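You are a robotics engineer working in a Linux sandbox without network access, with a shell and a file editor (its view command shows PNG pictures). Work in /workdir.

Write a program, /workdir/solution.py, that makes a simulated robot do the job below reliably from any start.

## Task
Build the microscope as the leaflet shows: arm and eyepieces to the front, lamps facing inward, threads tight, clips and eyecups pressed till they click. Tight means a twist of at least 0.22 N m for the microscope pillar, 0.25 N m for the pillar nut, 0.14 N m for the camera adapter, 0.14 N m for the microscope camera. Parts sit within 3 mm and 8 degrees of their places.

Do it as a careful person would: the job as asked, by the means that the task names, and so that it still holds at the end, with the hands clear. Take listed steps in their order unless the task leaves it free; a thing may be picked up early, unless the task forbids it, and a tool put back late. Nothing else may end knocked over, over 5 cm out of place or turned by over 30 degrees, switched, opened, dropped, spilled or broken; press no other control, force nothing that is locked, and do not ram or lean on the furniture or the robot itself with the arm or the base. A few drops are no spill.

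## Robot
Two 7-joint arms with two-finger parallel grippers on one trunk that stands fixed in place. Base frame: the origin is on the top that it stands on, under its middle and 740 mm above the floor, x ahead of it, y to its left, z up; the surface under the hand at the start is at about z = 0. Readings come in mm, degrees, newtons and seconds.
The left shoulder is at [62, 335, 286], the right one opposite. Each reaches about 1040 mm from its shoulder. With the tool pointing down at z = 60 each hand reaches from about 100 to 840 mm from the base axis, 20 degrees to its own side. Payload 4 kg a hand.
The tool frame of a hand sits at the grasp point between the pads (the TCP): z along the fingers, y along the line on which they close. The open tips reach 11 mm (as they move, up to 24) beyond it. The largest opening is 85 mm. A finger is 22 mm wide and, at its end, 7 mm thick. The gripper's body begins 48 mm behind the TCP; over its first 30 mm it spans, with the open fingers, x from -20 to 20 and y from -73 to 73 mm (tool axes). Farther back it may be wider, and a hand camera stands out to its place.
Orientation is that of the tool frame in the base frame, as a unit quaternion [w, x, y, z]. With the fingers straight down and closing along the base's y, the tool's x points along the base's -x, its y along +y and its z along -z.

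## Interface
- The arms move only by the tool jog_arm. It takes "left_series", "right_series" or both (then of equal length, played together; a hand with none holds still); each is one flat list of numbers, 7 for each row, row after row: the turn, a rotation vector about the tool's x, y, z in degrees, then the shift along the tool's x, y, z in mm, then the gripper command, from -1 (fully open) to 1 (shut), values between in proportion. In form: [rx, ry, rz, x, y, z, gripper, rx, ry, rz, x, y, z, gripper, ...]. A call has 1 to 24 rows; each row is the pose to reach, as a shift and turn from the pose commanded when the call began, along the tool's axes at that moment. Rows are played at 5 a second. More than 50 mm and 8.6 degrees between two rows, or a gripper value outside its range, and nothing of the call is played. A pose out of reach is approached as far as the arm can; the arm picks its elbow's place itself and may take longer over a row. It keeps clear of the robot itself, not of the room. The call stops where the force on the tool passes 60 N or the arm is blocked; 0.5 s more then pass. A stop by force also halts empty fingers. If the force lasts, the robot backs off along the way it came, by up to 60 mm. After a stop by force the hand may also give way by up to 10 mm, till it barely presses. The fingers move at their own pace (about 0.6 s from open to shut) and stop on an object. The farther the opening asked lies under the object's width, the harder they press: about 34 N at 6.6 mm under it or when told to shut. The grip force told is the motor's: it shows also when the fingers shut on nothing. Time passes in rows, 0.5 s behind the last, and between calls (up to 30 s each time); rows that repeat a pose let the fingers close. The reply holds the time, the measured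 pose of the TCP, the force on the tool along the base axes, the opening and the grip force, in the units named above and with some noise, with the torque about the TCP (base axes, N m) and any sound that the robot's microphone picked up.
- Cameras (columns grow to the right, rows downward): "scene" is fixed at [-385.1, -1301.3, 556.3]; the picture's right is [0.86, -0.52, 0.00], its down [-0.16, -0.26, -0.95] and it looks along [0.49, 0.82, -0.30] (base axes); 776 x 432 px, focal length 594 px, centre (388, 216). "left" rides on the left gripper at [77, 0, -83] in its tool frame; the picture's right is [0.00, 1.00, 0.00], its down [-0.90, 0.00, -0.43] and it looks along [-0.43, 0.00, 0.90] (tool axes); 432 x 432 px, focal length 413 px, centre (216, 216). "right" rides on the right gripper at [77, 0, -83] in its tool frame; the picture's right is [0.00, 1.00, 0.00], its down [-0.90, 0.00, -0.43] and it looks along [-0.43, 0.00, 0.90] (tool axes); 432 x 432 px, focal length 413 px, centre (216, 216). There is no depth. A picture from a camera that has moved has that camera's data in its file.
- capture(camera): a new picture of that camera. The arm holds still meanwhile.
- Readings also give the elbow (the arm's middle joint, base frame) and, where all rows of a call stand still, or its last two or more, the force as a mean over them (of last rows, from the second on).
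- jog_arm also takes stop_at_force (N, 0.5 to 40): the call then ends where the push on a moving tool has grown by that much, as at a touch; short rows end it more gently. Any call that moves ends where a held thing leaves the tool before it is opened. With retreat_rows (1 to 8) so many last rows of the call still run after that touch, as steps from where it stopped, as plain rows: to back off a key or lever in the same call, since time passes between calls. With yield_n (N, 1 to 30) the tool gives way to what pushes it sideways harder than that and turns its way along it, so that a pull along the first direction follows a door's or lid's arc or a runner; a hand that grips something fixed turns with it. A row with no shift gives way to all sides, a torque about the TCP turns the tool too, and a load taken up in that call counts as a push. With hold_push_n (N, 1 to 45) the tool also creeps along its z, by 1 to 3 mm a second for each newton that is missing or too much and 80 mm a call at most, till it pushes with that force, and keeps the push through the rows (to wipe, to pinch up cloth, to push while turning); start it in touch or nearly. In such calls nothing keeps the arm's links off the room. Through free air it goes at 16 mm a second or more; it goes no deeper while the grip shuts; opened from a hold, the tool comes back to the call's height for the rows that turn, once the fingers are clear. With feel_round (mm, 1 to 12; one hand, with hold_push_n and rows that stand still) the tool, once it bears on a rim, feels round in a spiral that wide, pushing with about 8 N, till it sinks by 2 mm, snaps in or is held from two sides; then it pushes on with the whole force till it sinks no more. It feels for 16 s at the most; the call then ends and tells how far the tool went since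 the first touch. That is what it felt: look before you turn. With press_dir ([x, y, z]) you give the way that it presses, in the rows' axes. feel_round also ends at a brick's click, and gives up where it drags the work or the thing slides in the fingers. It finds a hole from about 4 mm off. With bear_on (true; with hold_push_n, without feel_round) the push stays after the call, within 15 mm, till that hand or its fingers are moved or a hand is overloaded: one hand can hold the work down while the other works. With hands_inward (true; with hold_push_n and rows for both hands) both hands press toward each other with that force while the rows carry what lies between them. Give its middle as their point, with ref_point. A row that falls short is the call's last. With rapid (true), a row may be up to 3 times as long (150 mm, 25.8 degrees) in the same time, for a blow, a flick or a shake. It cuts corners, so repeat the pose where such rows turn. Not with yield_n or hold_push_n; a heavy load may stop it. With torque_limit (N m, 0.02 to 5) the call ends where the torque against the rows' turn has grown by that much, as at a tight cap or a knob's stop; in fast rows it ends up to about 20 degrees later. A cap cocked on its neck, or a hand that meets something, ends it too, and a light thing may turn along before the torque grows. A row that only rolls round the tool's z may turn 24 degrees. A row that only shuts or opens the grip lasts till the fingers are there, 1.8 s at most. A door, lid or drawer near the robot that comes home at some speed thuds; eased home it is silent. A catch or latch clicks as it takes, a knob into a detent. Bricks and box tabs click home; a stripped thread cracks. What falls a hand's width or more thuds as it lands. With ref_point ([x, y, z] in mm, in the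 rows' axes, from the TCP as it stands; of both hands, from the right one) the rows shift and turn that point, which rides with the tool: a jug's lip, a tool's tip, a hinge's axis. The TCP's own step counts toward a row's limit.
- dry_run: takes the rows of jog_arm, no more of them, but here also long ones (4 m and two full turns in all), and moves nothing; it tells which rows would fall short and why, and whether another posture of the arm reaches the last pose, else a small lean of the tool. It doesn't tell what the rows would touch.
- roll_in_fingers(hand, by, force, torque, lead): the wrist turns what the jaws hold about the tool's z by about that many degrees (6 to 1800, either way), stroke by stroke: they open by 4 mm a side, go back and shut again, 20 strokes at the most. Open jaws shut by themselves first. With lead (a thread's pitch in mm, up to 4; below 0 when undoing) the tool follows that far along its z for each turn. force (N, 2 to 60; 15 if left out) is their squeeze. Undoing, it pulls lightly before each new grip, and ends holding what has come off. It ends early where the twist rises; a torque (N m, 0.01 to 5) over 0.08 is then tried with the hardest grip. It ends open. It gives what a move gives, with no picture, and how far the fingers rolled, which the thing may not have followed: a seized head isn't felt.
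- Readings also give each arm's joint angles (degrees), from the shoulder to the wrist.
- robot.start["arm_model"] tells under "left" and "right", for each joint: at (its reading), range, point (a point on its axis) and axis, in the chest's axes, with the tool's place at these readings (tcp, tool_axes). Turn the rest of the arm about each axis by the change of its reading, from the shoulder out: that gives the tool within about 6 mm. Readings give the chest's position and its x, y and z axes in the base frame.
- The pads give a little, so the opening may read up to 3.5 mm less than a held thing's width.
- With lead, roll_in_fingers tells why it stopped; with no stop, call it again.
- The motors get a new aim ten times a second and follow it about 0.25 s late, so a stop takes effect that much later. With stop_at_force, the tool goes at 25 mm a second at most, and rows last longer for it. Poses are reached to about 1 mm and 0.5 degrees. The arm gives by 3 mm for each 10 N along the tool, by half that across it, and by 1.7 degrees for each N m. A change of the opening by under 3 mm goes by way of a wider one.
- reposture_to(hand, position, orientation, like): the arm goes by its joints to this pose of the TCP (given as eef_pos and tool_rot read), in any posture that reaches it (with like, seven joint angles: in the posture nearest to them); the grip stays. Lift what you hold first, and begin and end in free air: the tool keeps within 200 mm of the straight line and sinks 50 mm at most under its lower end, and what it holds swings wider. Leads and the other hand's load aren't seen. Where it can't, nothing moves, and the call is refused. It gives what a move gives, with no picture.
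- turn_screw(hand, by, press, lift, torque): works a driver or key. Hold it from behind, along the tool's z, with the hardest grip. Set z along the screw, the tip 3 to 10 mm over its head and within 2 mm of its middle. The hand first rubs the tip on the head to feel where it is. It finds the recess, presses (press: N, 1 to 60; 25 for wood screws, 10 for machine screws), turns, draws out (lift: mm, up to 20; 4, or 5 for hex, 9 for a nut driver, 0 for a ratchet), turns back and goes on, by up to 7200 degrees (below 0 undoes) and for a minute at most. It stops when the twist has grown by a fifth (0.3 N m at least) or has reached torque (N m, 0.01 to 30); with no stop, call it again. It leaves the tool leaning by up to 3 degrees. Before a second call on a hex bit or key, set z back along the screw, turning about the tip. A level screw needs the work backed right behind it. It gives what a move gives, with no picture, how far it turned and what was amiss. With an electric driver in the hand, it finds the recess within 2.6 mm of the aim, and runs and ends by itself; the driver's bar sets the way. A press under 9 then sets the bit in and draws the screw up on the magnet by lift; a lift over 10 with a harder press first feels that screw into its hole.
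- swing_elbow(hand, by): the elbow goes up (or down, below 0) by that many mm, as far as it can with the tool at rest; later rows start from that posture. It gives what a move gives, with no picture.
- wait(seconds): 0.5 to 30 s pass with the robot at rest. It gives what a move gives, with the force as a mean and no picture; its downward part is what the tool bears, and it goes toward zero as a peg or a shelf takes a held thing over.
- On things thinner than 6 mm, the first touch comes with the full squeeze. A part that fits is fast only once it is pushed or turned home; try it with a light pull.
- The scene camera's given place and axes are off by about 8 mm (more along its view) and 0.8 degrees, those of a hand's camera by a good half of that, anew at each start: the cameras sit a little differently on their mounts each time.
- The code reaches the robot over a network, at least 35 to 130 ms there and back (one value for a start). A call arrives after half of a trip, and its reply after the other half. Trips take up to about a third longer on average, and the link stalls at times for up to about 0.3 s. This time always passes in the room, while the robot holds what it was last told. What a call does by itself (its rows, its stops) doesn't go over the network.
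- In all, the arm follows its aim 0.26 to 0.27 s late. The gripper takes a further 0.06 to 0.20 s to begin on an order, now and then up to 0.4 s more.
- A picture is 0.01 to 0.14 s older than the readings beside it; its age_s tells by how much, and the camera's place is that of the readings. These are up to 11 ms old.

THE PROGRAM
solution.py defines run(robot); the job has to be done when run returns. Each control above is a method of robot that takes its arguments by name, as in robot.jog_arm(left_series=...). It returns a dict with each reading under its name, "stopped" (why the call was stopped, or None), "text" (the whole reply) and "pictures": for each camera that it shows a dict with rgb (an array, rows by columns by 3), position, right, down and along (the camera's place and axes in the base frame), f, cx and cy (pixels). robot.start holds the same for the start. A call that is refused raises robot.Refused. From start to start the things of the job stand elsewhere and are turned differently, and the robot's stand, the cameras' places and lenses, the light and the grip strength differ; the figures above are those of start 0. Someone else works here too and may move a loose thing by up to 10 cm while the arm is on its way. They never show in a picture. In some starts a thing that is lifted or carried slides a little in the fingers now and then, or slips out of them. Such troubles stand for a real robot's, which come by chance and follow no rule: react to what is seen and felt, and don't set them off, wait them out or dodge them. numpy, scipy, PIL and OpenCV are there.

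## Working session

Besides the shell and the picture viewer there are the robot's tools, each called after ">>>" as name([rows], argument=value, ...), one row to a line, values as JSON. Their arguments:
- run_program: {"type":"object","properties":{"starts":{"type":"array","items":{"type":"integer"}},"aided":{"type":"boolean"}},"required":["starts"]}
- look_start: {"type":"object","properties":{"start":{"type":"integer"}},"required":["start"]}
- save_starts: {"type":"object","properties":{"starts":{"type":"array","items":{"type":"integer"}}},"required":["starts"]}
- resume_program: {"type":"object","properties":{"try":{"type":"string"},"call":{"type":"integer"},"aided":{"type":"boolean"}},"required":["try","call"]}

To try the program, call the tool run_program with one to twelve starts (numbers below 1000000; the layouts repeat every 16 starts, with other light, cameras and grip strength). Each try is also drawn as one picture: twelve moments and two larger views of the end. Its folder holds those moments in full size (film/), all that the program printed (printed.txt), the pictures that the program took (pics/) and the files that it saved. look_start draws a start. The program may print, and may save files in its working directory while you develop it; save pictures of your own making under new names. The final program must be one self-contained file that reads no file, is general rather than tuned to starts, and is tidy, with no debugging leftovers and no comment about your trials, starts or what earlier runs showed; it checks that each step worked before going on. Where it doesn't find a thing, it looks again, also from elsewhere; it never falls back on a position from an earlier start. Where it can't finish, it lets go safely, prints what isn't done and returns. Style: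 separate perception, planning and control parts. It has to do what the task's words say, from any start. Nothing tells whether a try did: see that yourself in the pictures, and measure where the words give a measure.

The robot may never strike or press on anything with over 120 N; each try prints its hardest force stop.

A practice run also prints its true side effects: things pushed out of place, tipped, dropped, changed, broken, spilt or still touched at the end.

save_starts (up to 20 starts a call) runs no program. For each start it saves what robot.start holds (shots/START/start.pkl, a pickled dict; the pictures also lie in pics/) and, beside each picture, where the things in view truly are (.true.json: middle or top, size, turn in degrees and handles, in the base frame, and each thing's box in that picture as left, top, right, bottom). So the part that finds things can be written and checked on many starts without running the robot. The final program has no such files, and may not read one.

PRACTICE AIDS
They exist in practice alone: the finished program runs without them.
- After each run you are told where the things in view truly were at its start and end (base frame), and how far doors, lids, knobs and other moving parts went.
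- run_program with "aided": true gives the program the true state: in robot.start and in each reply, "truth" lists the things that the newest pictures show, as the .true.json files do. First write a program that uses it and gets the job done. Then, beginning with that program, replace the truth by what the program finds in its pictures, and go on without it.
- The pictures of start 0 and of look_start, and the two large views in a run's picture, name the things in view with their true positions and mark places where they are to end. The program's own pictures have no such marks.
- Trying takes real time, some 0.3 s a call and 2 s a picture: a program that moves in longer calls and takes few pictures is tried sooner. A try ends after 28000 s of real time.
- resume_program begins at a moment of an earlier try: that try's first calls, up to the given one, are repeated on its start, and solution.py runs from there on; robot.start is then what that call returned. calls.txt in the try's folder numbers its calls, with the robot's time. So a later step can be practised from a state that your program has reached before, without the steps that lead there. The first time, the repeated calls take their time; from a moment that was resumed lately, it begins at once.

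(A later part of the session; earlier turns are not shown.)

```bash
cd /workdir; cat src/30_vision.py src/34_calibration.py
```

```text
# ======================================================================
# Perception
# ======================================================================

@dataclass(eq=False)
class Body:
    """A mesh at a pose."""
    mesh: Mesh
    pose: np.ndarray

    @property
    def middle(self):
        return apply(self.pose, self.mesh.middle)

    @property
    def cloud(self):
        return apply(self.pose, self.mesh.cloud)


class View:
    """A picture, the pose of its camera (x right, y down, z along) and the robot's own parts in sight."""

    def __init__(self, picture, camera, mount_error=np.eye(4), own_parts=()):
        axes = np.c_[picture['right'], picture['down'], picture['along']]
        self.told = make_pose(Rotation.from_matrix(axes).as_matrix(), picture['position'])
        self.pose = self.told @ mount_error
        self.camera, self.rgb = camera, picture['rgb']
        self.focal = picture['f']
        self.centre = np.array([picture['cx'], picture['cy']]) - 0.5
        self.size = np.array(self.rgb.shape[1::-1])
        self.own_parts = list(own_parts)
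        self.rendered = (None,)

    @property
    def eye(self):
        return self.pose[:3, 3]

    def project(self, points):
        """The pixels of some points, and their depths."""
        local = (points - self.eye) @ self.pose[:3, :3]
        depth = local[..., 2]
        return self.centre + self.focal * local[..., :2] / np.maximum(depth, 1)[..., None], depth

    def rays(self, pixels):
        flat = (np.asarray(pixels) - self.centre) / self.focal
        return flat @ self.pose[:3, :2].T + self.pose[:3, 2]

    def on_plane(self, pixels, z=0.0):
        rays = self.rays(pixels)
        return self.eye + rays * (z - self.eye[2]) / np.minimum(rays[..., 2:], -0.05)

    def inside(self, pixels, margin=2):
        return ((pixels > margin) & (pixels < self.size - 1 - margin)).all(-1)

    def hidden(self, points, bodies, slack=1.0):
        """Which points lie behind one of the bodies."""
        pixels, depths = self.project(points)
        result = np.zeros(len(points), bool)
        if not len(points):
            return result
        for body in bodies:
            eye = apply(inverse(body.pose), self.eye)
            mesh = body.mesh
            facing = ((eye - mesh.centres) * mesh.normals).sum(1) > 0
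            corners, corner_depths = self.project(apply(body.pose, mesh.quads[facing]))
            low, high = corners.min(1), corners.max(1)
            near = np.flatnonzero((corner_depths.min(1) > 5) & (low < pixels.max(0)).all(1)
                                  & (high > pixels.min(0)).all(1))
            u, v = pixels[:, :1], pixels[:, 1:]
            point, face = np.nonzero((u > low[near, 0]) & (u < high[near, 0]) & (v > low[near, 1]) & (v < high[near, 1]))
            face = near[face]
            side = np.roll(corners[face], -1, 1) - corners[face]
            offset = pixels[point, None] - corners[face]
            within = (side[..., 0] * offset[..., 1] - side[..., 1] * offset[..., 0] <= 1e-9).all(1)
            local = apply(inverse(body.pose), points[point])
            normals = mesh.normals[facing][face]
            behind = ((mesh.centres[facing][face] - local) * normals).sum(1)
            slant = (unit(eye - local) * normals).sum(1)
            result[point[within & (behind > slack * slant + 0.02)]] = True
        return result

    @cached_property
    def smooth(self):
        return blur(self.rgb, 0.6)

    def background(self, bodies):
        """For each pixel, how much it looks like the desk or like the body that should show there,
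        and the height of that surface."""
        key = b''.join(body.pose.tobytes() for body in bodies)
        if self.rendered[0] != key:
            image = np.zeros((*self.rgb.shape[:2], 2), np.float32)
            image[..., 0] = WOOD
            faces = [face for body in [*bodies, *self.own_parts] for face in self.faces_of(body)]
            for _, corners, material, height in sorted(faces, key=lambda face: -face[0]):
                cv2.fillConvexPoly(image, corners, (material, height))
            expected = np.take_along_axis(self.likeness, image[..., :1].astype(int), 2)[..., 0]
            self.rendered = key, np.maximum(expected, self.likeness[..., WOOD]), cv2.dilate(image[..., 1], np.ones((5, 5)))
        return self.rendered[1:]

    def faces_of(self, body):
        """The depth, the corners, the material and the height of each face that is turned to the camera."""
        mesh = body.mesh
        facing = ((apply(inverse(body.pose), self.eye) - mesh.centres) * mesh.normals).sum(1) > 0
        quads = apply(body.pose, mesh.quads[facing])
        corners, depths = self.project(quads)
        shown = (depths.min(1) > 5) & (corners.max(1) > 0).all(1) & (corners.min(1) < self.size).all(1)
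        heights = quads[shown, :, 2].max(1) + (1000 if body in self.own_parts else 0)
        return zip(depths[shown].mean(1), np.rint(corners[shown]).astype(np.int32),
                   mesh.materials[facing][shown].tolist(), heights.tolist())

    @cached_property
    def hues(self):
        """The brightness, warmth and greenness of each pixel, measured against the desk's wood."""
        red, green, blue = np.log(self.smooth + 8).transpose(2, 0, 1)
        level, warmth, greenness = (red + green + blue) / 3, red - blue, green - (red + blue) / 2
        wooden = (warmth > 0.33) & (warmth < 0.9) & (np.abs(greenness - 0.04) < 0.08)
        weight = wooden + np.float32(1e-4)
        usual = [np.median(plane[wooden]) if wooden.sum() > 500 else default
                 for plane, default in ((warmth, 0.6), (greenness, 0.04))]
        return level - blur(level * weight, 50) / blur(weight, 50), warmth - usual[0], greenness - usual[1]

    @cached_property
    def likeness(self):
        """How much each pixel looks like each material, from 0 to 1."""
        level, warmth, greenness = self.hues
        glow = warmth + 0.15 * np.minimum(level, 0)
        neutral = band(glow, -9, -0.27, 0.1) * band(warmth, -1.1, 9, 0.12) * band(greenness, -0.16, 0.08, 0.05)
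        planes = {DARK: neutral * band(level, -9, 0.05, 0.2), WHITE: neutral * band(level, -0.15, 9, 0.2),
                  CHROME: neutral * band(level, -0.7, 9, 0.3), GREY: neutral * band(level, -9, 0.35, 0.2),
                  BLUE: band(warmth, -9, -1.3, 0.2), RED: band(greenness, -9, -0.35, 0.1) * band(warmth, 0.3, 9, 0.2),
                  BRASS: band(warmth, -0.15, 9, 0.15) * band(greenness, 0.08, 9, 0.04),
                  WOOD: band(glow, -0.22, 0.6, 0.1) * band(greenness, -0.11, 0.08, 0.04)}
        return np.dstack([planes[material] for material in sorted(planes)]).astype(np.float32)


def blur(image, sigma):
    return cv2.GaussianBlur(image.astype(np.float32), (0, 0), sigma)


def band(values, low, high, softness):
    """1 well between the bounds, 0 well outside."""
    return np.clip(0.5 + np.minimum(values - low, high - values) / (2 * softness), 0, 1)


def sample(image, pixels):
    pixels = pixels.astype(np.float32)
    return cv2.remap(image, pixels[..., 0], pixels[..., 1], cv2.INTER_LINEAR, borderMode=cv2.BORDER_REPLICATE)


class Outline:
    """The edges that a body shows in a view, and the edges of the picture across each of them."""

    STEP = 0.5

    def __init__(self, body, view, others=(), reach=6.0, most=500):
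        mesh = body.mesh
        points, directions, lengths, faces, crease = mesh.edge_samples
        eye = apply(inverse(body.pose), view.eye)
        facing = (((eye - mesh.centres) * mesh.normals).sum(1) > 0)[faces]
        rim = facing[:, 0] != facing[:, 1]
        index = np.flatnonzero(rim | (crease & facing.all(1)))
        pixels, depths = view.project(apply(body.pose, points[index]))
        self.total = lengths[index].sum()
        index = index[view.inside(pixels, 4) & (depths > 20)]
        index = index[np.unique(np.linspace(0, len(index) - 1, min(len(index), 2 * most)).astype(int))]
        index = index[~view.hidden(apply(body.pose, points[index]), [body])]
        self.unblocked = ~view.hidden(apply(body.pose, points[index]), list(others) + view.own_parts, 0.3)
        self.index = index = index[self.unblocked]
        self.view = view
        self.points = apply(body.pose, points[index])
        self.pixels, self.depths = view.project(self.points)
        tangent = view.project(apply(body.pose, points[index] + 0.1 * directions[index]))[0] - self.pixels
        size = np.linalg.norm(tangent, axis=1) * 10 * lengths[index]
        tangent = unit(tangent)
        inner = np.where(facing[index, 0], faces[index, 0], faces[index, 1])
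        outer = faces[index].sum(1) - inner
        inward = mesh.centres[inner] - points[index]
        inward = inward - directions[index] * (inward * directions[index]).sum(1, keepdims=True)
        inward = view.project(apply(body.pose, points[index] + 0.1 * unit(inward)))[0] - self.pixels
        normals = tangent[:, ::-1] * [1, -1]
        self.normals = normals * np.where((normals * inward).sum(1) > 0, -1, 1)[:, None]
        self.rim = rim[index]
        self.inner, self.outer = mesh.materials[inner], np.where(self.rim, WOOD, mesh.materials[outer])
        plain = ~self.rim & (self.inner == self.outer)
        mirror = (self.inner == CHROME) & (mesh.normals[inner] @ body.pose[2, :3] < 0.3)
        self.weights = np.minimum(size, 5) * np.where(plain | mirror, 0.35, 1.0)
        self.offsets = np.arange(-np.ceil(reach), np.ceil(reach) + 0.01, self.STEP)
        if len(index):
            self.find_edges(tangent)

    def find_edges(self, tangent):
        """Notes the strength and the exact place of each edge on the lines across the outline."""
        span = np.r_[self.offsets[0] - 2 * self.STEP, self.offsets[0] - self.STEP, self.offsets,
                     self.offsets[-1] + self.STEP, self.offsets[-1] + 2 * self.STEP]
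        line = self.pixels[:, None] + span[:, None] * self.normals[:, None]
        colours = sum(sample(self.view.smooth, line + k * tangent[:, None]) for k in (-1.2, 0, 1.2)) / 3
        slope = (colours[:, 2:] - colours[:, :-2]) / (2 * self.STEP)
        steep = np.linalg.norm(slope, axis=2)
        left, middle, right = steep[:, :-2], steep[:, 1:-1], steep[:, 2:]
        peak = (middle >= left) & (middle > right)
        self.places = self.offsets + self.STEP * peak * (left - right) / np.minimum(2 * (left + right - 2 * middle), -1e-6)
        expected = unit(TINTS[self.outer] - TINTS[self.inner])
        expected[(self.inner == CHROME) | (self.outer == CHROME)] = 0
        agreement = (slope[:, 1:-1] * expected[:, None]).sum(2) / (middle + 1e-6)
        self.strengths = peak * middle ** 2 / (middle ** 2 + 100) * np.where(agreement < -0.2, 0.2, 1.0)
        self.strengths *= (0.6 + 0.4 * middle / (middle.max(1, keepdims=True) + 1e-6))

    def jacobian(self, pivot):
        """How far each point moves across its edge for a twist about the pivot."""
        axes = self.view.pose[:3, :3]
        flat = (self.pixels - self.view.centre) / self.view.focal
        pull = np.c_[self.normals, -(self.normals * flat).sum(1)] @ axes.T * (self.view.focal / self.depths)[:, None]
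        return np.c_[pull @ pivot[:3, :3], np.radians(np.cross(self.points - pivot[:3, 3], pull)) @ pivot[:3, :3]]

    def nearest(self, expected, width):
        """The edge that best fits each expected offset, and how well."""
        fitness = self.strengths * np.exp(-0.5 * ((self.places - expected[:, None]) / width) ** 2)
        best = fitness.argmax(1)
        rows = np.arange(len(best))
        return self.places[rows, best], fitness[rows, best]

    def landscape(self, width):
        """How well an edge fits at each offset."""
        result = self.strengths.copy()
        for k in range(1, min(int(2.5 * width / self.STEP) + 1, result.shape[1])):
            fade = np.exp(-0.5 * (k * self.STEP / width) ** 2)
            result[:, k:] = np.maximum(result[:, k:], self.strengths[:, :-k] * fade)
            result[:, :-k] = np.maximum(result[:, :-k], self.strengths[:, k:] * fade)
        return result


@dataclass
class Fit:
    pose: np.ndarray
    support: float      # the share of the outline that lies on edges of the pictures
    length: float       # the length of that outline in pixels


def fit_pose(body, views, spread, others=(), pivot=None, search=True):
    """Moves a body till its outline lies on the edges in the views.  The spread
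    tells how far it may be off along and about the axes of the pivot."""
    pivot = shift(*apply(body.pose, body.mesh.middle * [1, 1, 0])) if pivot is None else pivot
    spread = np.maximum(np.array(spread, float), 1e-3)
    twist = np.zeros(6)
    pose, support, length = body.pose, 0.0, 0.0
    for stage in range(0 if search else 1, 3):
        reach = 4.0
        if stage == 0:
            arm = np.linalg.norm(apply(pose, body.mesh.middle) - pivot[:3, 3]) + body.mesh.radius
            scale = max(view.focal / np.linalg.norm(view.eye - apply(pose, body.mesh.middle)) for view in views)
            reach = np.clip(2.2 * scale * np.hypot(spread[:3].max(), np.radians(spread[3:].max()) * arm), 4, 45)
        outlines = [Outline(Body(body.mesh, pose), view, others, reach) for view in views]
        outlines = [outline for outline in outlines if len(outline.index)]
        if sum(len(outline.index) for outline in outlines) < 12:
            return Fit(body.pose, 0.0, 0.0)
        jacobian = np.vstack([outline.jacobian(pivot) for outline in outlines])
        weights = np.concatenate([outline.weights for outline in outlines])
        step = search_twist(outlines, jacobian, weights, spread, reach) if stage == 0 else np.zeros(6)
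        cuts = np.cumsum([len(outline.index) for outline in outlines])[:-1]
        for width in ((2.0, 1.5, 1.2), (1.5, 1.2, 1.0, 1.0), (1.0, 1.0, 1.0))[stage]:
            found = [outline.nearest(expected, width) for outline, expected in zip(outlines, np.split(jacobian @ step, cuts))]
            places, fitness = np.concatenate(found, axis=1)
            weighted = jacobian * (weights * fitness / 12)[:, None]
            step = np.linalg.solve(weighted.T @ jacobian + np.diag(spread ** -2), weighted.T @ places - twist / spread ** 2)
        twist = twist + step
        pose = pivot @ from_twist(twist) @ inverse(pivot) @ body.pose
        length = weights.sum()
        support = (weights * fitness).sum() / length
    return Fit(pose, support, length)


def search_twist(outlines, jacobian, weights, spread, reach):
    """Tries many twists, first widely and then round the best ones."""
    random = np.random.default_rng(0)
    keep = np.unique(np.linspace(0, len(weights) - 1, 300).astype(int))
    best = np.zeros((1, 6))
    for share, width, count in ((1.1, max(reach / 10, 1.2), 2500), (0.25, max(reach / 20, 1.0), 60), (0.08, 1.0, 40)):
        landscape = np.vstack([outline.landscape(width) for outline in outlines])[keep]
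        landscape = np.pad(landscape, ((0, 0), (1, 1)))
        tried = np.vstack([best, (best[:, None] + random.normal(size=(len(best), count, 6)) * spread * share).reshape(-1, 6)])
        cells = np.rint(tried @ jacobian[keep].T / Outline.STEP).astype(int) + landscape.shape[1] // 2
        scores = landscape[np.arange(len(keep)), np.clip(cells, 0, landscape.shape[1] - 1)] @ weights[keep]
        scores = scores / weights[keep].sum() - 0.005 * ((tried / spread) ** 2).sum(1)
        best = tried[np.argsort(-scores)[:20]]
    return best[0]



class DeskPicture:
    """The grain of the bare desk in a view, and spots on it that are easy to find again."""

    HALF = 11

    def __init__(self, view):
        self.view = view
        scale = view.focal / np.linalg.norm(view.on_plane(view.centre) - view.eye)
        grey = np.log(view.rgb.sum(2, dtype=np.float32) + 10)
        self.grain = blur(grey, scale) - blur(grey, 4 * scale)
        wood = (blur(view.likeness[..., WOOD], 2 * scale) > 0.6).astype(np.uint8)
        wood[[0, -1]], wood[:, [0, -1]] = 0, 0
        self.bare = (cv2.distanceTransform(wood, cv2.DIST_L2, 3) > 1.4 * self.HALF * scale).astype(np.uint8)
        spots = cv2.goodFeaturesToTrack(self.grain, 90, 0.002, 14 * scale, mask=self.bare, blockSize=int(7 * scale) | 1)
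        self.spots = np.zeros((0, 2)) if spots is None else spots[:, 0].astype(float)

    def patches(self, places, half):
        """Squares of the desk, seen from straight above with a pixel for each mm."""
        steps = np.arange(-half, half + 1)
        square = np.stack([*np.meshgrid(steps, steps), np.zeros((len(steps),) * 2)], -1).reshape(-1, 3)
        return sample(self.grain, self.view.project(places[:, None] + square)[0]).reshape(-1, len(steps), len(steps))

    def matches(self, other, reach):
        """Pixels of this view and of another one that show the same spots."""
        places = self.view.on_plane(self.spots)
        pixels = other.view.project(places)[0]
        seen = other.view.inside(pixels)
        seen[seen] = other.bare[tuple(pixels[seen].astype(int).T[::-1])]
        chosen, pairs = np.flatnonzero(seen)[:25], []
        if len(chosen) < 3:
            return None
        for i, patch, area in zip(chosen, self.patches(places[chosen], self.HALF),
                                  other.patches(places[chosen], self.HALF + reach)):
            offset = correlation_peak(cv2.matchTemplate(area, patch, cv2.TM_CCOEFF_NORMED))
            if offset is not None:
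                pairs.append([self.spots[i], other.view.project(places[i] + [*offset, 0])[0]])
        return np.array(pairs) if len(pairs) >= 3 else None


def correlation_peak(scores):
    """How far the peak lies from the middle, or None if there is no clear one."""
    _, best, _, (u, v) = cv2.minMaxLoc(scores)
    if best < 0.72 or not (0 < u < len(scores) - 1 and 0 < v < len(scores) - 1):
        return None
    near = scores[v - 1:v + 2, u - 1:u + 2].astype(float)
    cross = (near[0, 0] + near[2, 2] - near[0, 2] - near[2, 0]) / 4
    bend = np.array([[near[1] @ [1, -2, 1], cross], [cross, near[:, 1] @ [1, -2, 1]]])
    if np.linalg.eigvalsh(bend)[1] > -0.015:
        return None
    slope = np.array([near[1, 2] - near[1, 0], near[2, 1] - near[0, 1]]) / 2
    return np.array([u, v]) - len(scores) // 2 - np.linalg.solve(bend, slope)


def calibrate(views, errors, reaches=(14, 4)):
    """Finds how the cameras sit on their mounts, so that overlapping views agree on the desk's grain.
    Each view may also be a little off on its own.  Corrects the views and returns the mounts' errors."""
    cameras = sorted(errors)
    first = 6 * len(cameras)
    state = np.concatenate([*(to_twist(errors[camera]) for camera in cameras), np.zeros(2 * len(views))])
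    prior = np.r_[np.tile([6, 6, 9, 0.6, 0.6, 0.6], len(cameras)), np.full(2 * len(views), 0.3)] ** -2.0
    columns = [np.r_[6 * cameras.index(view.camera) + np.arange(6), first + 2 * i + np.arange(2)]
               for i, view in enumerate(views)]

    def locate(i, pixels, values):
        views[i].pose = shift(*values[6:]) @ views[i].told @ from_twist(values[:6])
        return views[i].on_plane(pixels)[:, :2].ravel()

    def linearise(i, pixels):
        moved = [locate(i, pixels, state[columns[i]] + step) for step in np.eye(8) * 0.01]
        places = locate(i, pixels, state[columns[i]])
        jacobian = np.zeros((len(places), len(state)))
        jacobian[:, columns[i]] = (np.array(moved) - places).T / 0.01
        return np.c_[jacobian, places]

    desks = [DeskPicture(view) for view in views]
    for reach in reaches:
        pairs = [(i, j, desks[i].matches(desks[j], reach)) for i, j in itertools.combinations(range(len(views)), 2)]
        rows = [linearise(i, found[:, 0]) - linearise(j, found[:, 1]) for i, j, found in pairs if found is not None]
        if not rows:
            break
        jacobian, misses = np.vstack(rows)[:, :-1], np.vstack(rows)[:, -1]
        step = np.zeros(len(state))
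        for tolerance in np.geomspace(reach / 3, 0.25, 8):
            distances = np.linalg.norm((misses + jacobian @ step).reshape(-1, 2), axis=1).repeat(2)
            weighted = jacobian.T / (tolerance ** 2 + distances ** 2)
            step = -np.linalg.solve(weighted @ jacobian + np.diag(prior), weighted @ misses + prior * state)
        state += step
        for i, view in enumerate(views):
            locate(i, view.centre[None], state[columns[i]])
    return {camera: from_twist(state[6 * i:6 * i + 6]) for i, camera in enumerate(cameras)}
```

```bash
cd /workdir; cat src/36_finding.py
```

```text
@dataclass(eq=False)
class Part(Body):
    kind: str
    quality: float = 0.0

    @property
    def lean(self):
        return angle_between(self.pose[:3, 2], UP)

    @property
    def plumb(self):
        """Whether it stands square on what bears it, so that its height and its lean are known."""
        return self.lean < 0.5


def usual_pose(kind):
    """How a part stands when it is laid out: in its rack or on the desk."""
    return {'disc': shift(z=12), 'clip': shift(z=6.3), 'lamp': shift(z=3.3) @ turn('y', 3)}.get(kind, np.eye(4))


@lru_cache(maxsize=None)
def resting_poses(kind):
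    """The ways in which a part may lie on a flat surface."""
    mesh, poses = MESHES[kind], []
    sideways = [(1, 0, 0)] if SYMMETRY[kind] < 360 else [(0, 1, 0), (0, -1, 0), (1, 0, 0), (-1, 0, 0)]
    for down in [(0, 0, -1), *sideways, (0, 0, 1)]:
        pose = mesh.toppled(np.array(down, float))
        if all(angle_between(pose[2, :3], known[2, :3]) > 20 for known in poses):
            poses.append(shift(-pose[0, 3], -pose[1, 3]) @ pose)
    return poses[:{'base': 1, 'sleeve': 2, 'collar': 2, 'lamp': 3}.get(kind)]


class Volume:
    """What some views show at each point of a grid over the desk: the mean likeness to each material,
    and in the last plane whether any of them sees through that point to the desk or to a known thing."""

    CELL, LAYER, LAYERS = 3.0, 5.0, 58

    def __init__(self, views, low, high, known):
        self.low = np.array(low, float)
        self.shape = tuple(np.ceil((high - self.low)[::-1] / self.CELL).astype(int))
        self.planes = np.zeros((self.LAYERS, WOOD + 1, *self.shape), np.uint8)
        self.seen = np.zeros((self.LAYERS, *self.shape), bool)
        images = []
        for view in views:
            clear, heights = view.background(known)
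            likeness = np.dstack([view.likeness[..., :WOOD], np.ones_like(clear), clear])
            images.append(((likeness * 255).astype(np.uint8), heights))
        for layer, planes in enumerate(self.planes):
            z = layer * self.LAYER
            total, clear = np.zeros((*self.shape, WOOD + 1), np.uint16), planes[-1]
            for view, (image, heights) in zip(views, images):
                window, values = self.slice_of(view, cv2.copyTo(image, (heights < z + 4).astype(np.uint8)), z)
                if values is not None:
                    total[window] += values[..., :-1]
                    clear[window] = np.maximum(clear[window], values[..., -1])
            self.seen[layer] = total[..., -1] > 200
            planes[:WOOD] = (total[..., :-1] * (255 / np.maximum(total[..., -1:], 330, dtype=np.float32))).transpose(2, 0, 1)

    def slice_of(self, view, image, z):
        """The window of the grid that a view covers at a height, and what its image holds there."""
        corners = view.on_plane([[0, 0], [0, 1], [1, 0], [1, 1]] * view.size, z)[:, :2]
        cells = np.clip((corners - self.low) / self.CELL, 0, self.shape[::-1]).astype(int)
        (left, top), (right, bottom) = cells.min(0), cells.max(0)
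        if left == right or top == bottom or view.eye[2] < z + 40:
            return None, None
        origin = np.r_[self.low + self.CELL * np.array([left, top]), z]
        lens = np.array([[view.focal, 0, view.centre[0]], [0, view.focal, view.centre[1]], [0, 0, 1]])
        warp = lens @ view.pose[:3, :3].T @ np.c_[self.CELL * np.eye(3)[:, :2], origin - view.eye]
        values = cv2.warpPerspective(image, warp, (int(right - left), int(bottom - top)),
                                     flags=cv2.INTER_LINEAR | cv2.WARP_INVERSE_MAP)
        return np.s_[top:bottom, left:right], values

    def places(self, mask):
        return self.low + self.CELL * np.argwhere(mask)[:, ::-1]

    def footprints(self, bodies, margin=0):
        """The cells under some bodies."""
        mask = np.zeros(self.shape, np.uint8)
        for body in bodies:
            cells = np.rint((body.cloud[:, :2] - self.low) / self.CELL).astype(np.int32)
            cv2.fillConvexPoly(mask, cv2.convexHull(cells), 1)
        return cv2.distanceTransform(1 - mask, cv2.DIST_L2, 3) <= margin / self.CELL

    def mean_over(self, points, channel=-1):
        """For each place of the grid, the mean of a plane at points that lie so far from it."""
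        cells = np.rint(points / [self.CELL, self.CELL, self.LAYER]).astype(int)
        rows, columns = self.shape
        total = np.zeros(self.shape, np.uint16)
        for u, v, layer in cells:
            if abs(u) < columns and abs(v) < rows and layer < self.LAYERS:
                total[max(-v, 0):rows - max(v, 0), max(-u, 0):columns - max(u, 0)] += \
                    self.planes[layer, channel, max(v, 0):rows - max(-v, 0), max(u, 0):columns - max(-u, 0)]
        return total * np.float32(1 / 255 / len(points))

    def candidates(self, kind, rest, allowed, count=15):
        """The likeliest poses on the allowed cells, with their scores, of a part that lies as in the given pose."""
        patches, shell, core = probes(MESHES[kind], rest)
        strictness = np.clip(120 / (np.ptp(shell[:, 2]) + 5), 1, 6)     # a tall part hides what is round it
        period = SYMMETRY[kind] if rest[2, 2] ** 2 > 0.999 else 360
        yaws = np.linspace(0, period, int(np.radians(period) * np.abs(shell[:, :2]).max() / 7) + 1, endpoint=False)
        best, best_yaw = np.zeros((2, 2, *self.shape), np.float32)
        for yaw in yaws:
            turned, half = turn('z', yaw), int(yaw // 180)
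            score = self.mean_over(apply(turned, shell)) ** strictness * (1 - 0.8 * self.mean_over(apply(turned, core)))
            for material, points in patches:
                score *= self.mean_over(apply(turned, points), material) ** (1 / len(patches))
            best_yaw[half, score > best[half]] = yaw
            best[half] = np.maximum(best[half], score * allowed)
        found = []
        while len(found) < count and best.max() > 0.03:
            half, v, u = peak = np.unravel_index(best.argmax(), best.shape)
            found.append((best[peak], shift(*self.low + self.CELL * np.array([u, v])) @ turn('z', best_yaw[peak]) @ rest))
            cv2.circle(best[half], (int(u), int(v)), 5, 0, -1)
        return found

    def clutter(self, known):
        """Points on the things that aren't known, as high as they may be, and all places that they cover."""
        solid = np.logical_and.accumulate((self.planes[:, -1] < 128) | ~self.seen)
        covered = solid[0] & self.seen[0] & ~self.footprints(known, 12)
        bulky = cv2.morphologyEx(covered.astype(np.uint8), cv2.MORPH_OPEN, np.ones((4, 4), np.uint8))
        heights = cv2.dilate((solid.sum(0) * bulky).astype(np.uint8), np.ones((2, 2), np.uint8)) * self.LAYER
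        lowest = cv2.erode(heights, np.ones((7, 7), np.uint8))
        sparse = np.zeros(self.shape, bool)
        sparse[::3, ::3] = True
        layers = [np.insert(self.places(sparse & (heights >= z) & (lowest < z + 10)), 2, z, axis=1)
                  for z in np.arange(10, self.LAYERS * self.LAYER + 1, 10)]
        return np.vstack(layers), self.places(covered | ~self.seen[0])


def probes(mesh, pose):
    """Patches of points on the top of a solid with their materials, points in the air round it, and points in it."""
    points, faces = mesh.scatter(2000)
    points, normals = apply(pose, points), mesh.normals[faces] @ pose[:3, :3].T
    materials, plan = mesh.materials[faces], cKDTree(points[:, :2])
    cover = np.array([points[close, 2].max() for close in plan.query_ball_point(points[:, :2], 2)])
    order = np.argsort(-points[:, 2])
    highest = order[np.unique(np.floor(points[order, :2] / 2), axis=0, return_index=True)[1]]
    top = np.isin(np.arange(len(points)), highest) & (normals[:, 2] > -0.1) & (cover < points[:, 2] + 4)
    upper = points[:, 2] > points[top, 2].max() - 25
    patches = [(material, points[top & (materials == material) & (upper == high)])
               for material in set(materials) for high in (True, False)]
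    patches = [(material, thinned(patch, 30)) for material, patch in patches if len(patch) > 0.08 * top.sum()]
    free = np.all([plan.query((points + distance * normals)[:, :2])[0] > 3.5 for distance in (5.5, 25)], axis=0)
    shell = points + 5.5 * normals
    return patches, thinned(shell[free & (shell[:, 2] > points[:, 2].min())], 70), thinned(points[top] - 2 * UP, 30)


def thinned(items, count):
    return items[np.random.default_rng(0).permutation(len(items))[:count]]


def pixel_index(pixels):
    return tuple(np.rint(pixels).astype(int).T[::-1])


def near(bodies, body, distance=200):
    """The other bodies within a distance of one."""
    return [other for other in bodies if other is not body
            and np.linalg.norm(other.middle[:2] - body.middle[:2]) < distance + other.mesh.radius]


def colour_match(body, views, known):
    """The share of a body's surface that has the right colour in the views."""
    points, faces = body.mesh.scatter(400)
    points, normals = apply(body.pose, points), body.mesh.normals[faces] @ body.pose[:3, :3].T
    right, total = 0.0, 1e-6
    for view in views:
        pixels, _ = view.project(points)
        weights = (unit(view.eye - points) * normals).sum(1) * view.inside(pixels)
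        shown = np.flatnonzero(weights > 0.2)
        shown = shown[~view.hidden(points[shown], [body, *near(known, body), *view.own_parts])]
        materials = body.mesh.materials[faces[shown]]
        likeness = view.likeness[pixel_index(pixels[shown])]
        match = likeness[np.arange(len(shown)), materials]
        mirrored = np.where(materials == CHROME, likeness[:, WOOD] * (normals[shown, 2] < 0.6), 0)
        right += weights[shown] @ np.maximum(match, mirrored)
        total += weights[shown].sum()
    return right / total


def contour_match(body, views, known):
    """The share of a body's contour that lies on edges of the views, and the share with the background beside it."""
    sums = np.full(3, 1e-6)
    for view in views:
        outline = Outline(body, view, near(known, body), 3)
        if len(outline.index):
            beside = outline.pixels + 3.5 * outline.normals
            behind = view.eye + view.rays(beside) * (outline.depths + 2 * body.mesh.radius)[:, None]
            weights = outline.weights * outline.rim * ~view.hidden(behind, [body, *view.own_parts])
            fitness = outline.nearest(np.zeros(len(weights)), 1.2)[1]
            sums += weights.sum(), weights @ fitness, weights @ view.background(known)[0][pixel_index(beside)]
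    return sums[1:] / max(sums[0], 40)


def views_of(body, views, known=(), count=4):
    """The views that show a body best."""
    top = np.r_[body.middle[:2], body.cloud[:, 2].max()]

    def shows(view):
        pixel, depth = view.project(body.middle)
        return depth > 60 and view.inside(pixel, 8) and not view.hidden(top[None], view.own_parts + near(known, body))[0]

    def distance(view):
        pixel, depth = view.project(body.middle)
        return depth * (1 + (np.abs(pixel - view.centre).max() / view.centre[0]) ** 4)

    return sorted(filter(shows, views), key=distance)[:count]


def examine(kind, pose, views, known, freedom=1.0):
    """Fits a part near a pose and judges how well it explains the views.
    The freedom tells how far its height and its lean may still be off."""
    part = Part(MESHES[kind], pose, kind)
    views, others = views_of(part, views, known), near(known, part)
    turning = 250 / part.mesh.radius if SYMMETRY[kind] or 5 < part.lean < 175 else 0
    freedom *= not part.plumb
    if kind == 'lamp' and part.lean < 10:
        others.append(Body(SOCKET, level_pose(pose)))
    for _ in range(2 if views else 0):
        fit = fit_pose(part, views, [2.5, 2.5, 1.5 * freedom, 2.5 * freedom, 2.5 * freedom, turning], others)
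        moved, part.pose = gap(part.pose, fit.pose), fit.pose
        edged, free = contour_match(part, views, known)
        part.quality = np.sqrt(fit.support * edged * free * colour_match(part, views, known))
        if part.quality < 0.2 or (moved[0] < 3 and moved[1] < turning + 1):
            break
    return part


def overlap(part, other):
    """Whether two parts claim much of the same room."""
    small, large = sorted((part.cloud, other.cloud), key=len)
    return (cKDTree(large).query(small, distance_upper_bound=3)[0] < 3).mean() > 0.4


def find_racks(parts, views):
    """The racks, found from the parts that stand in them."""
    lamps, discs, clips = ([part.pose for part in parts if part.kind == kind and part.lean < 8 and part.pose[2, 3] > least]
                           for kind, least in (('lamp', 1.5), ('disc', 8), ('clip', 5)))
    guesses = [[Body(LAMP_RACK, level_pose(lamp) @ shift(y=-y)) for lamp in lamps for y in SOCKETS],
               [Body(DISC_RACK, shift(*disc[:2, 3]) @ turn('z', heading(clip[:2, 3] - disc[:2, 3]) - heading(post)))
                for disc in discs for clip in clips for post in POSTS
                if abs(np.linalg.norm(clip[:2, 3] - disc[:2, 3]) - np.hypot(*post)) < 5]]
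    racks = []
    for bodies in filter(None, guesses):
        fits = [fit_pose(body, views_of(body, views), [1, 1, 0, 0, 0, 1.5], near(parts, body), body.pose) for body in bodies]
        racks.append(Body(bodies[0].mesh, max(fits, key=lambda fit: fit.support).pose))
    return racks


class Desk:
    """What is known of the desk: the parts, loose or built, the things that stay, and the clutter."""

    LOW, HIGH = np.array([-60, -1050]), np.array([760, 500])
    SURE, LIKELY, POSSIBLE = 0.58, 0.48, 0.36       # how well a part must explain the views

    def __init__(self, shoulders):
        self.fixtures = [Body(MAST, np.eye(4)), *(Body(PEDESTAL, shift(*shoulder[:2])) for shoulder in shoulders)]
        self.racks, self.parts, self.built = [], [], {}
        self.held = None
        self.lost, self.mistakes = [], []
        self.clutter, self.covered = np.zeros((0, 3)), np.zeros((0, 2))

    def things(self, without=None):
        return [body for body in self.fixtures + self.racks + self.parts if body not in (without, self.held)]

    def loose(self):
        return [part for part in self.parts if part not in self.built.values() and part is not self.held]

    def missing(self):
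        wanted = Counter(['base', *(step.kind for step in STEPS)])
        return wanted - Counter(part.kind for part in self.parts)

    def take_stock(self, views):
        """Finds the parts, their racks and the clutter in views of the whole desk."""
        for least, tries in ((self.SURE, 8), (self.LIKELY, 30)):
            self.search(views, self.LOW, self.HIGH, least, tries)
        self.racks = find_racks(self.parts, views)
        for part in self.loose():
            places = self.rack_places(part.kind)
            if places and min(gap(part.pose, place)[0] for place in places) > 6:
                self.parts.remove(part)
        self.search(views, self.LOW, self.HIGH, self.POSSIBLE, 50, fallen=True)
        clutter, self.covered = Volume(views, self.LOW, self.HIGH, self.things()).clutter(self.things())
        self.clutter = clutter[clutter[:, 0] > 110]

    def search_near(self, views, place, reach):
        """Looks for the missing parts round a place."""
        low, high = np.maximum(place[:2] - reach, self.LOW), np.minimum(place[:2] + reach, self.HIGH)
        self.search(views, low, high, self.SURE + 0.05, 6)
        self.search(views, low, high, self.LIKELY if len(views) < 3 else self.POSSIBLE, 30, fallen=True)

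    def search(self, views, low, high, least, tries, fallen=False):
        """Adds the missing parts that show between two corners of the desk."""
        missing, known = self.missing(), self.things()
        if not missing:
            return
        volume, pool = Volume(views, low, high, known), []
        for kind, count in missing.items():
            good = []
            for pose in self.rack_places(kind) + self.guesses(volume, kind, fallen)[:tries]:
                pool.append(examine(kind, pose, views, known))
                if pool[-1].quality > 0.62 and not any(overlap(pool[-1], part) for part in good):
                    good.append(pool[-1])
                if len(good) == count and not fallen:
                    break
        for part in sorted(pool, key=lambda part: -part.quality * part.mesh.radius ** 0.1 * (1 if part.lean < 135 else 0.8)):
            rivals = near(self.loose() + [wrong for wrong in self.mistakes if wrong.kind == part.kind], part, 100)
            if (part.quality > least + 0.12 * (part.kind == 'clip') and self.missing()[part.kind]
                    and not any(overlap(part, other) for other in rivals)):
                self.parts.append(part)
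                if part.kind == 'base':
                    self.built['base'] = part

    def racks_of(self, kind):
        return [rack for rack in self.racks if rack.mesh is {'lamp': LAMP_RACK, 'clip': DISC_RACK}.get(kind)]

    def rack_places(self, kind):
        """The poses that a part may have in its rack."""
        places = [shift(y=y) for y in SOCKETS] if kind == 'lamp' else \
            [shift(*post) @ turn('z', yaw) for post in POSTS for yaw in range(0, 360, 20)]
        return [rack.pose @ place @ usual_pose(kind) for rack in self.racks_of(kind) for place in places]

    def guesses(self, volume, kind, fallen):
        """Poses at which a part may be, the likeliest first."""
        base, racks = [self.built['base']] if 'base' in self.built else [], self.racks_of(kind)
        on_base = volume.footprints(base)
        free = ~volume.footprints([part for part in self.things() if isinstance(part, Part) and part not in base
                                   and part.cloud[:, 2].min() < 60 and part.kind != 'disc'] + self.fixtures[1:])
        options = [] if racks else [(usual_pose(kind), free & ~on_base, 1)]
        if fallen:
            regions = (0, ~on_base, 1), (20, on_base, 1), (0, volume.footprints(racks, 45) & ~on_base, 3)
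            options += [(shift(z=z) @ pose, free & cells, weight) for pose in resting_poses(kind)
                        for z, cells, weight in regions if cells.any()]
        found = []
        for rest, allowed, weight in options:
            for score, pose in volume.candidates(kind, rest, allowed, 15 if fallen else 30):
                centre = apply(pose, MESHES[kind].mass_centre)
                raised = fallen and any(over(rack, centre) for rack in self.racks) and not np.allclose(rest, usual_pose(kind))
                found.append((score * weight, shift(z=3 if raised else 0) @ pose))
        return [pose for _, pose in sorted(found, key=lambda entry: -entry[0])]

    def review(self, views, wanted=None):
        """Checks the loose parts that the views show well, and forgets those that aren't there any more."""
        for part in self.loose():
            known = self.things(without=part)
            showing = [view for view in views_of(part, views, known)
                       if part is wanted or shown_share(part, view, known) > 0.8]
            if showing:
                seen = examine(part.kind, part.pose, showing, known, freedom=0.4)
                if seen.quality < (0.33 if part is wanted else 0.2):
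                    self.forget(part)
                elif part is wanted or gap(seen.pose, part.pose)[0] > 3 and seen.quality > self.LIKELY:
                    part.pose, part.quality = seen.pose, seen.quality

    def forget(self, part):
        self.parts.remove(part)
        self.lost.append(part.middle)

    def move_built(self, name, pose):
        """Notes a new pose of a built part, and of all that is built on it."""
        change = pose @ inverse(self.built[name].pose)
        moved = {name}
        for step in STEPS:
            if step.onto in moved and step.name in self.built:
                moved.add(step.name)
        for other in moved:
            self.built[other].pose = change @ self.built[other].pose

    def free_places(self, radius):
        """Places with nothing but the bare desk within a radius."""
        taken = cKDTree(np.vstack([self.covered, *(body.cloud[:, :2] for body in self.things())]))
        grid = np.mgrid[90:600:30, -800:400:30].reshape(2, -1).T.astype(float)
        return grid[taken.query(grid)[0] > radius]

    def places_between(self, part, goal):
        """Free places for a part on its way to a goal, well apart, first those near both."""
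        wish = [330, np.clip((part.middle[1] + goal[1, 3]) / 2, -250, 100)]
        places = []
        for margin in (55, 30):
            for place in sorted(self.free_places(np.abs(part.mesh.cloud[:, :2]).max() + margin), key=lambda place: np.linalg.norm(place - wish)):
                if len(places) < (6 if margin > 30 else 12) and all(np.linalg.norm(place - other) > 70 for other in places):
                    places.append(place)
        return places

    def back_wall(self):
        """Points that bound the room behind the parts, which the cameras don't look at."""
        x = max([625, *(part.middle[0] for part in self.parts if part is not self.held)]) + 75
        return np.mgrid[x:x + 1, -1100:800:30, 0:720:30].reshape(3, -1).T


def over(body, point):
    local = apply(inverse(body.pose), point)
    return (local[:2] > body.mesh.low[:2]).all() and (local[:2] < body.mesh.high[:2]).all()


def shown_share(body, view, known):
    """The share of a body that is in a view and not behind other things."""
    points = thinned(body.cloud, 60)
    return (view.inside(view.project(points)[0], 6) & ~view.hidden(points, view.own_parts + near(known, body))).mean()
```

```bash
cd /workdir; cat src/50_planning.py
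```

```text
# ======================================================================
# Planning
# ======================================================================

HANGING = turn('x', 180)


class Linkage:
    """What an arm reaches with its elbow up.  A posture is six numbers: the bearing,
    distance and height of the wrist from the shoulder, the tool's lean (two) and its roll."""

    NEAREST, FARTHEST = 252, 729

    def __init__(self, start, side):
        model = start['arm_model'][side]
        points, axes = np.array(model['point']), np.array(model['axis'])
        self.shoulder = np.r_[points[0, :2], points[1, 2]] + start['chest position']
        self.upper = abs((points[3] - points[1]) @ axes[2])
        self.fore = abs((points[5] - points[3]) @ axes[4])
        self.tool = abs((model['tcp'] - points[5]) @ axes[6])
        self.signs = np.sign(axes[0, 2]) * np.array([1, 0, -1, 0, -1, 0, -1]) + [0, 1, 0, 1, 0, 1, 0]

    def wrist(self, pose):
        return pose[:3, 3] - self.tool * pose[:3, 2]

    def posture(self, pose):
        x, y, z = self.wrist(pose) - self.shoulder
        bearing = heading((x, y))
        local = turn('z', -bearing) @ pose
        lean = unit(np.array([local[1, 2], -local[0, 2]])) * angle_between(local[:3, 2], -UP)
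        roll = -heading((from_twist(np.r_[0, 0, 0, -lean, 0]) @ local)[:3, 0])
        return np.r_[bearing, np.hypot(x, y), z, lean, roll]

    def pose(self, posture):
        bearing, distance, height, *lean, roll = posture
        return (shift(*self.shoulder) @ turn('z', bearing) @ shift(distance, 0, height)
                @ from_twist([0, 0, 0, *lean, 0]) @ HANGING @ turn('z', roll) @ shift(z=self.tool))

    def within_reach(self, posture):
        """The posture with the wrist drawn in or pushed out as far as it must be."""
        limits = np.sqrt(np.maximum(np.square([self.NEAREST, self.FARTHEST]) - posture[2] ** 2, 0))
        return np.r_[posture[0], np.clip(posture[1], *limits), posture[2:]]

    def joints(self, pose):
        """The joint angles (times the signs, as the arm reads them), or None where the wrist is out of reach."""
        x, y, z = self.wrist(pose) - self.shoulder
        span = np.sqrt(x * x + y * y + z * z)
        if not self.NEAREST - 3 < span < self.FARTHEST + 3:
            return None
        elbow = np.arccos((span ** 2 - self.upper ** 2 - self.fore ** 2) / (2 * self.upper * self.fore))
        lift = np.arccos(z / span) - np.arctan2(self.fore * np.sin(elbow), self.upper + self.fore * np.cos(elbow))
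        bearing, lift, elbow = heading((x, y)), np.degrees(lift), np.degrees(elbow)
        rest = turn('y', -lift - elbow) @ turn('z', -bearing) @ pose
        twist, bend = heading(rest[:2, 2]), np.degrees(np.arccos(np.clip(rest[2, 2], -1, 1)))
        roll = heading((rest[2, 0], -rest[2, 1]))
        if abs(twist) > 110:
            twist, bend, roll = wrap(twist + 180), -bend, wrap(roll + 180)
        return np.array([bearing, lift, 0, elbow, twist, bend, roll])

    def elbow(self, joints):
        return self.shoulder + apply(turn('z', joints[0]) @ turn('y', joints[1]), [0, 0, self.upper])

    def strain(self, pose):
        """How awkward a pose is; infinite where the arm doesn't reach it."""
        joints = self.joints(pose)
        if joints is None:
            return np.inf
        bearing, _, _, elbow, twist, bend, roll = joints
        if abs(bearing) > 150 or abs(bend) > 112 or abs(roll) > 160 or abs(wrap(twist + roll)) > 165:
            return np.inf
        return (ramp(elbow, 40, 15) + ramp(elbow, 132, 143) + ramp(abs(roll), 45, 120) + ramp(bend, 25, 0) / 2
                + ramp(abs(bend), 95, 112) + ramp(abs(twist), 30, 100) + ramp(abs(bearing), 90, 140))


def ramp(value, start, end):
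    """A cost that is 0 up to the start, and has grown to 1 at the end."""
    return max((value - start) / (end - start), 0) ** 2


class Room:
    """The things that a hand must keep clear of, as a cloud of points above the desk."""

    FAR = 30.0

    def __init__(self, clouds):
        self.points = np.vstack(clouds).astype(np.float32)
        self.high = self.points[self.points[:, 2] > 170]

    def around(self, pose, radius=330):
        """The part of the room that matters for work at a pose."""
        return Room([self.points[(np.linalg.norm(self.points[:, :2] - pose[:2, 3], axis=1) < radius) | (self.points[:, 2] > 170)]])

    def clearance(self, pose, boxes, desk=True):
        """The least distance from some boxes, which ride on a pose, to the things and to the desk."""
        middles, halves = boxes.mean(2), np.ptp(boxes, axis=2) / 2
        local = (self.points - pose[:3, 3].astype(np.float32)) @ pose[:3, :3].astype(np.float32)
        low, high = boxes[..., 0].min(0) - self.FAR, boxes[..., 1].max(0) + self.FAR
        for axis in (1, 0, 2):
            local = local[(local[:, axis] > low[axis]) & (local[:, axis] < high[axis])]
        result = self.FAR
        if len(local):
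            outside = np.abs(local[:, None] - middles) - halves
            result = min(result, np.sqrt(np.square(np.maximum(outside, 0)).sum(2).min()) + min(outside.max(2).min(), 0))
        if desk:
            result = min(result, (pose[2, 3] + middles @ pose[2, :3] - halves @ np.abs(pose[2, :3])).min())
        return result

    def arm_clearance(self, linkage, pose):
        """The least distance from the links between the gripper and the elbow."""
        joints = linkage.joints(pose)
        if joints is None:
            return -np.inf
        chain = [apply(pose, [0, 0, -220]), linkage.wrist(pose), linkage.elbow(joints)]
        result = min(chain[0][2], chain[1][2])
        for a, b in zip(chain, chain[1:]):
            share = np.clip((self.high - a) @ (b - a) / ((b - a) @ (b - a)), 0, 1)
            result = np.linalg.norm(self.high - a - share[:, None] * (b - a), axis=1).min(initial=result)
        return result - 55


def arm_cloud(linkage, pose):
    """Points round the links of an arm that holds its tool at a pose."""
    chain = [linkage.shoulder, linkage.elbow(linkage.joints(pose)), linkage.wrist(pose), pose[:3, 3]]
    spine = np.vstack([np.linspace(a, b, 12) for a, b in zip(chain, chain[1:])])
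    return (spine[:, None] + 75 * unit(np.array(list(itertools.product((-1, 0, 1), repeat=3)), float))).reshape(-1, 3)


def swept_back(boxes, distance):
    """The room that some boxes take as they come in along their z."""
    boxes = boxes.copy()
    boxes[:, 2, 0] -= distance
    return boxes


def load_box(mesh, pose):
    """The bounds of a held part in the tool frame."""
    points = apply(pose, mesh.cloud)
    return np.c_[points.min(0), points.max(0)][None]


def camera_pose(target, distance, azimuth, slant):
    """A camera that looks down at a target from one side."""
    return shift(*target) @ turn('z', azimuth) @ turn('y', slant) @ shift(z=distance) @ HANGING @ turn('z', 90)


STAND_OFF = 80.0      # a hand looks at a part from this far back, and comes in from there
TILTS = (0, 15, -15, 25, -25, 35, -35, 45, -45, 55, -55, 70, -70, 90, -90)


@dataclass
class Grasp:
    """The fingers on a part, tilted from its axis.  The pads reach no more than a depth past that axis."""
    grip: Grip
    azimuth: float
    tilt: float
    depth: float = 22.0

    def __post_init__(self):
        sin, cos = np.sin(np.radians(abs(self.tilt))), np.cos(np.radians(self.tilt))
        corner = 22 * cos - min(max(22 * cos - 11 * max(1 - abs(self.tilt) / 40, 0), 8), self.depth)
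        slope = sin / max(cos, 1e-6)
        lowest = self.grip.floor - max(corner - self.grip.shoulder, 0) * slope
        start = lowest + max(corner, 0) * slope
        self.length = min(self.grip.top - start, 38 / max(cos, 1e-6), 22 / max(sin, 1e-6))
        self.contact = np.array([self.grip.centre, 0, start + self.length / 2])
        tip = shift(np.sign(self.tilt) * (corner - 11 * cos), 0, lowest + 11 * sin) @ turn('y', self.tilt) @ HANGING
        self.pose = shift(self.grip.centre) @ turn('z', self.azimuth) @ tip @ shift(z=-fingertip_reach(self.grip.width))

    @property
    def opening(self):
        return min(self.grip.width + 10, 85)


@dataclass
class Station:
    """A part's pose where it is taken or left, and the way by which it leaves or comes."""
    pose: np.ndarray
    way: np.ndarray


@dataclass
class Transfer:
    """How a hand brings a part to a goal."""
    side: str
    grasp: Grasp
    goal: np.ndarray
    cost: float


class Planner:
    """Chooses grasps, and places to look from."""

    def __init__(self, linkages, mounts):
        self.linkages, self.mounts = linkages, mounts
        self.strength = 17.0

    def station_cost(self, side, room, kind, station, grasp):
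        """The cost of working at a station with a grasp: coming in open, and moving the part along its way."""
        linkage, tool = self.linkages[side], station.pose @ grasp.pose
        poses = [tool, tool @ shift(z=-STAND_OFF), shift(*station.way) @ tool]
        cost = max(linkage.strain(pose) for pose in poses)
        if cost == np.inf:
            return cost
        opened, shut = hand_boxes(grasp.opening), hand_boxes(grasp.grip.width)
        tips = room.clearance(tool, np.vstack([opened[:2], shut[:2]]))
        rest = room.clearance(tool, swept_back(opened[2:], STAND_OFF)) if tips > 0.5 else 0
        for share in np.linspace(0, 1, int(np.linalg.norm(station.way) // 30) + 2)[1:]:
            rest = min(rest, room.clearance(shift(*station.way * share) @ tool, shut[2:])) if rest > 2.5 else 0
        links = min(room.arm_clearance(linkage, pose) for pose in poses) if rest > 2.5 else 0
        if links < 10:
            return np.inf
        lever = station.pose[:3, :3] @ (MESHES[kind].mass_centre - grasp.contact)
        twist = abs(np.cross(lever, WEIGHTS[kind] * UP) @ tool[:3, 1]) / (0.27 * self.strength * max(grasp.length, 8))
        return cost + 2 * ramp(rest, 16, 2.5) + ramp(tips, 6, 0) / 2 + ramp(links, 60, 10) + 2 * ramp(twist, 0.2, 0.9)

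    def station_costs(self, side, room, kind, station, grasps):
        costs = [(self.station_cost(side, room, kind, station, grasp), grasp) for grasp in grasps]
        return [(cost, grasp) for cost, grasp in costs if cost < np.inf]

    def transfers(self, kind, source, target, rooms, tilts=TILTS):
        """Ways to bring a part from one station to another, the best first."""
        rooms = {side: (room.around(source.pose), room.around(target.pose)) for side, room in rooms.items()}
        symmetry, found = SYMMETRY[kind], []
        for rank, grip in enumerate(GRIPS[kind]):
            depth = 22.0
            if abs(source.pose[2, 2]) < 0.7:
                height = apply(source.pose, [grip.centre, 0, grip.floor])[2]
                depth = height - apply(source.pose, MESHES[kind].cloud)[:, 2].min() - 0.8
            for tilt in tilts:
                grasps = clear_grasps(kind, grip, tilt, min(round(depth, 1), 22.0))
                fixed = rank / 2 + abs(tilt) / 30 + 2 * ramp(grasps[0].length, min(grip.top - grip.floor, 10), 2.5) if grasps else np.inf
                if fixed > 1 + min((transfer.cost for transfer in found), default=50):
                    continue
                for side, (source_room, target_room) in rooms.items():
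                    picks = self.station_costs(side, source_room, kind, source, grasps)
                    places = self.station_costs(side, target_room, kind, target, grasps) if picks else []
                    pairs = [Transfer(side, first, target.pose @ turn('z', second.azimuth - first.azimuth), fixed + a + b)
                             for (a, first), (b, second) in itertools.product(picks, places)
                             if symmetry == 0 or (second.azimuth - first.azimuth) % symmetry == 0]
                    found += sorted(pairs, key=lambda transfer: transfer.cost)[:20:5]
        return sorted(found, key=lambda transfer: transfer.cost)

    def relays(self, kind, source, target, rooms, places, tilts=TILTS):
        """Ways to stand a part on one of the free places, from where it can be brought to the target."""
        found = []
        for place in places:
            for yaw in range(0, SYMMETRY[kind], 60) or (0,):
                middle = Station(shift(*place) @ turn('z', yaw) @ resting_poses(kind)[0], 40 * UP)
                onward = self.transfers(kind, middle, target, rooms, tilts)
                for transfer in self.transfers(kind, source, middle, rooms)[:2] if onward else ():
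                    transfer.cost += onward[0].cost
                    found.append(transfer)
            if len(found) >= 6:
                break
        return sorted(found, key=lambda transfer: transfer.cost)

    def holds(self, kind, pose, grip, tilts, rooms):
        """Ways to take hold of a part that stays where it is, the best first."""
        found = []
        for (side, room), tilt in itertools.product(rooms.items(), tilts):
            costs = self.station_costs(side, room.around(pose), kind, Station(pose, UP), clear_grasps(kind, grip, tilt))
            found += [Transfer(side, grasp, pose, cost + abs(tilt) / 30) for cost, grasp in costs]
        return sorted(found, key=lambda transfer: transfer.cost)

    def viewpoint(self, side, room, target, distance, slant, roll):
        """The cost and the tool's pose of a look at a target, as near to a roll of the wrist as may be."""
        linkage = self.linkages[side]
        azimuth = heading(target[:2] - linkage.shoulder[:2]) + roll
        options = []
        for extra, share in itertools.product((0, -20, 20, -45, 45, -70, 70), (1, 0.9)):
            tool = camera_pose(target, distance * share, azimuth + extra, slant) @ inverse(self.mounts[side])
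            cost = linkage.strain(tool) + abs(extra) / 100 + 2 * (1 - share)
            if cost < np.inf and min(room.clearance(tool, hand_boxes(85)), room.arm_clearance(linkage, tool)) > 20:
                options.append((cost, tool))
        return min(options, key=lambda option: option[0], default=(np.inf, None))


class Router:
    """Finds a way for a hand, as poses, that passes over the things between a start and a goal."""

    def __init__(self, linkage, room, boxes, start, goal):
        self.linkage, self.room, self.boxes, self.start, self.goal = linkage, room, boxes, start, goal
        self.ends = [(pose[:3, 3], room.clearance(pose, boxes) - 2) for pose in (start, goal)]
        self.margin = None

    def find(self):
        first, last = self.linkage.posture(self.start), self.linkage.posture(self.goal)
        for self.margin in (25, 12, 5):
            way = self.along(first, last)
            for height in np.arange(max(self.start[2, 3], self.goal[2, 3]), 620, 45):
                way = way or self.over(first, last, height)
            if way:
                return [self.start, *way[1:-1], self.goal]
        return None

    def over(self, first, last, height):
        """Up to a height, across at it, if need be with the arm drawn in or stretched, and down."""
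        a, up = self.climb(first, height - self.start[2, 3])
        b, down = self.climb(last, height - self.goal[2, 3]) if up else (None, None)
        if down:
            for distance in (None, min(a[1], b[1]), max(a[1], b[1])):
                bends = [np.r_[end[0], distance, end[2:]] for end in (a, b) if distance]
                across = self.along(a, *bends, b)
                if across:
                    return up + across + down[::-1]
        return None

    def climb(self, posture, rise):
        """The posture reached and the way up to it: straight, or after a step aside where things are close."""
        steps = [(0, 0), (0, 60), (9, 0), (-9, 0), (0, -60), (9, 60), (-9, 60)]
        for step in steps[:1 if self.margin > 20 else None]:
            aside = posture + np.r_[step, min(rise, 30), 0, 0, 0]
            top = posture + np.r_[step, rise, 0, 0, 0]
            way = self.along(posture, aside, top)
            if way:
                return top, way
        return None, None

    def along(self, *postures):
        """The poses on straight lines through some postures, or None if one isn't clear."""
        poses = []
        for a, b in zip(postures, postures[1:]):
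            size = np.abs(b - a) * [0.017 * max(a[1], b[1]), 1, 1, 6, 6, 2]
            poses += [self.linkage.pose(self.linkage.within_reach(posture))
                      for posture in np.linspace(a, b, int(np.linalg.norm(size) // 20) + 2)]
        return poses if all(map(self.clear, poses[::4] + poses)) else None

    def clear(self, pose):
        wanted = min(self.margin, *(room + 0.1 * np.linalg.norm(pose[:3, 3] - end) for end, room in self.ends))
        return self.room.clearance(pose, self.boxes) > wanted and self.room.arm_clearance(self.linkage, pose) > min(wanted, 10)


@lru_cache(maxsize=None)
def clear_grasps(kind, grip, tilt, depth=22.0):
    """The grasps with a tilt that hold a part, and in which the hand comes in clear of the rest of it."""
    own, grasps = Room([MESHES[kind].cloud]), [Grasp(grip, azimuth, tilt, depth) for azimuth in grip.azimuths]

    def clear(grasp):
        return (own.clearance(grasp.pose, hand_boxes(grip.width)[4:], desk=False) > -1.5
                and own.clearance(grasp.pose, swept_back(hand_boxes(grasp.opening), STAND_OFF), desk=False) > 0.4)

    if grasps[0].length < 2.5:
        return []
    if SYMMETRY[kind]:
        return list(filter(clear, grasps))
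    return grasps if clear(grasps[0]) else []
```

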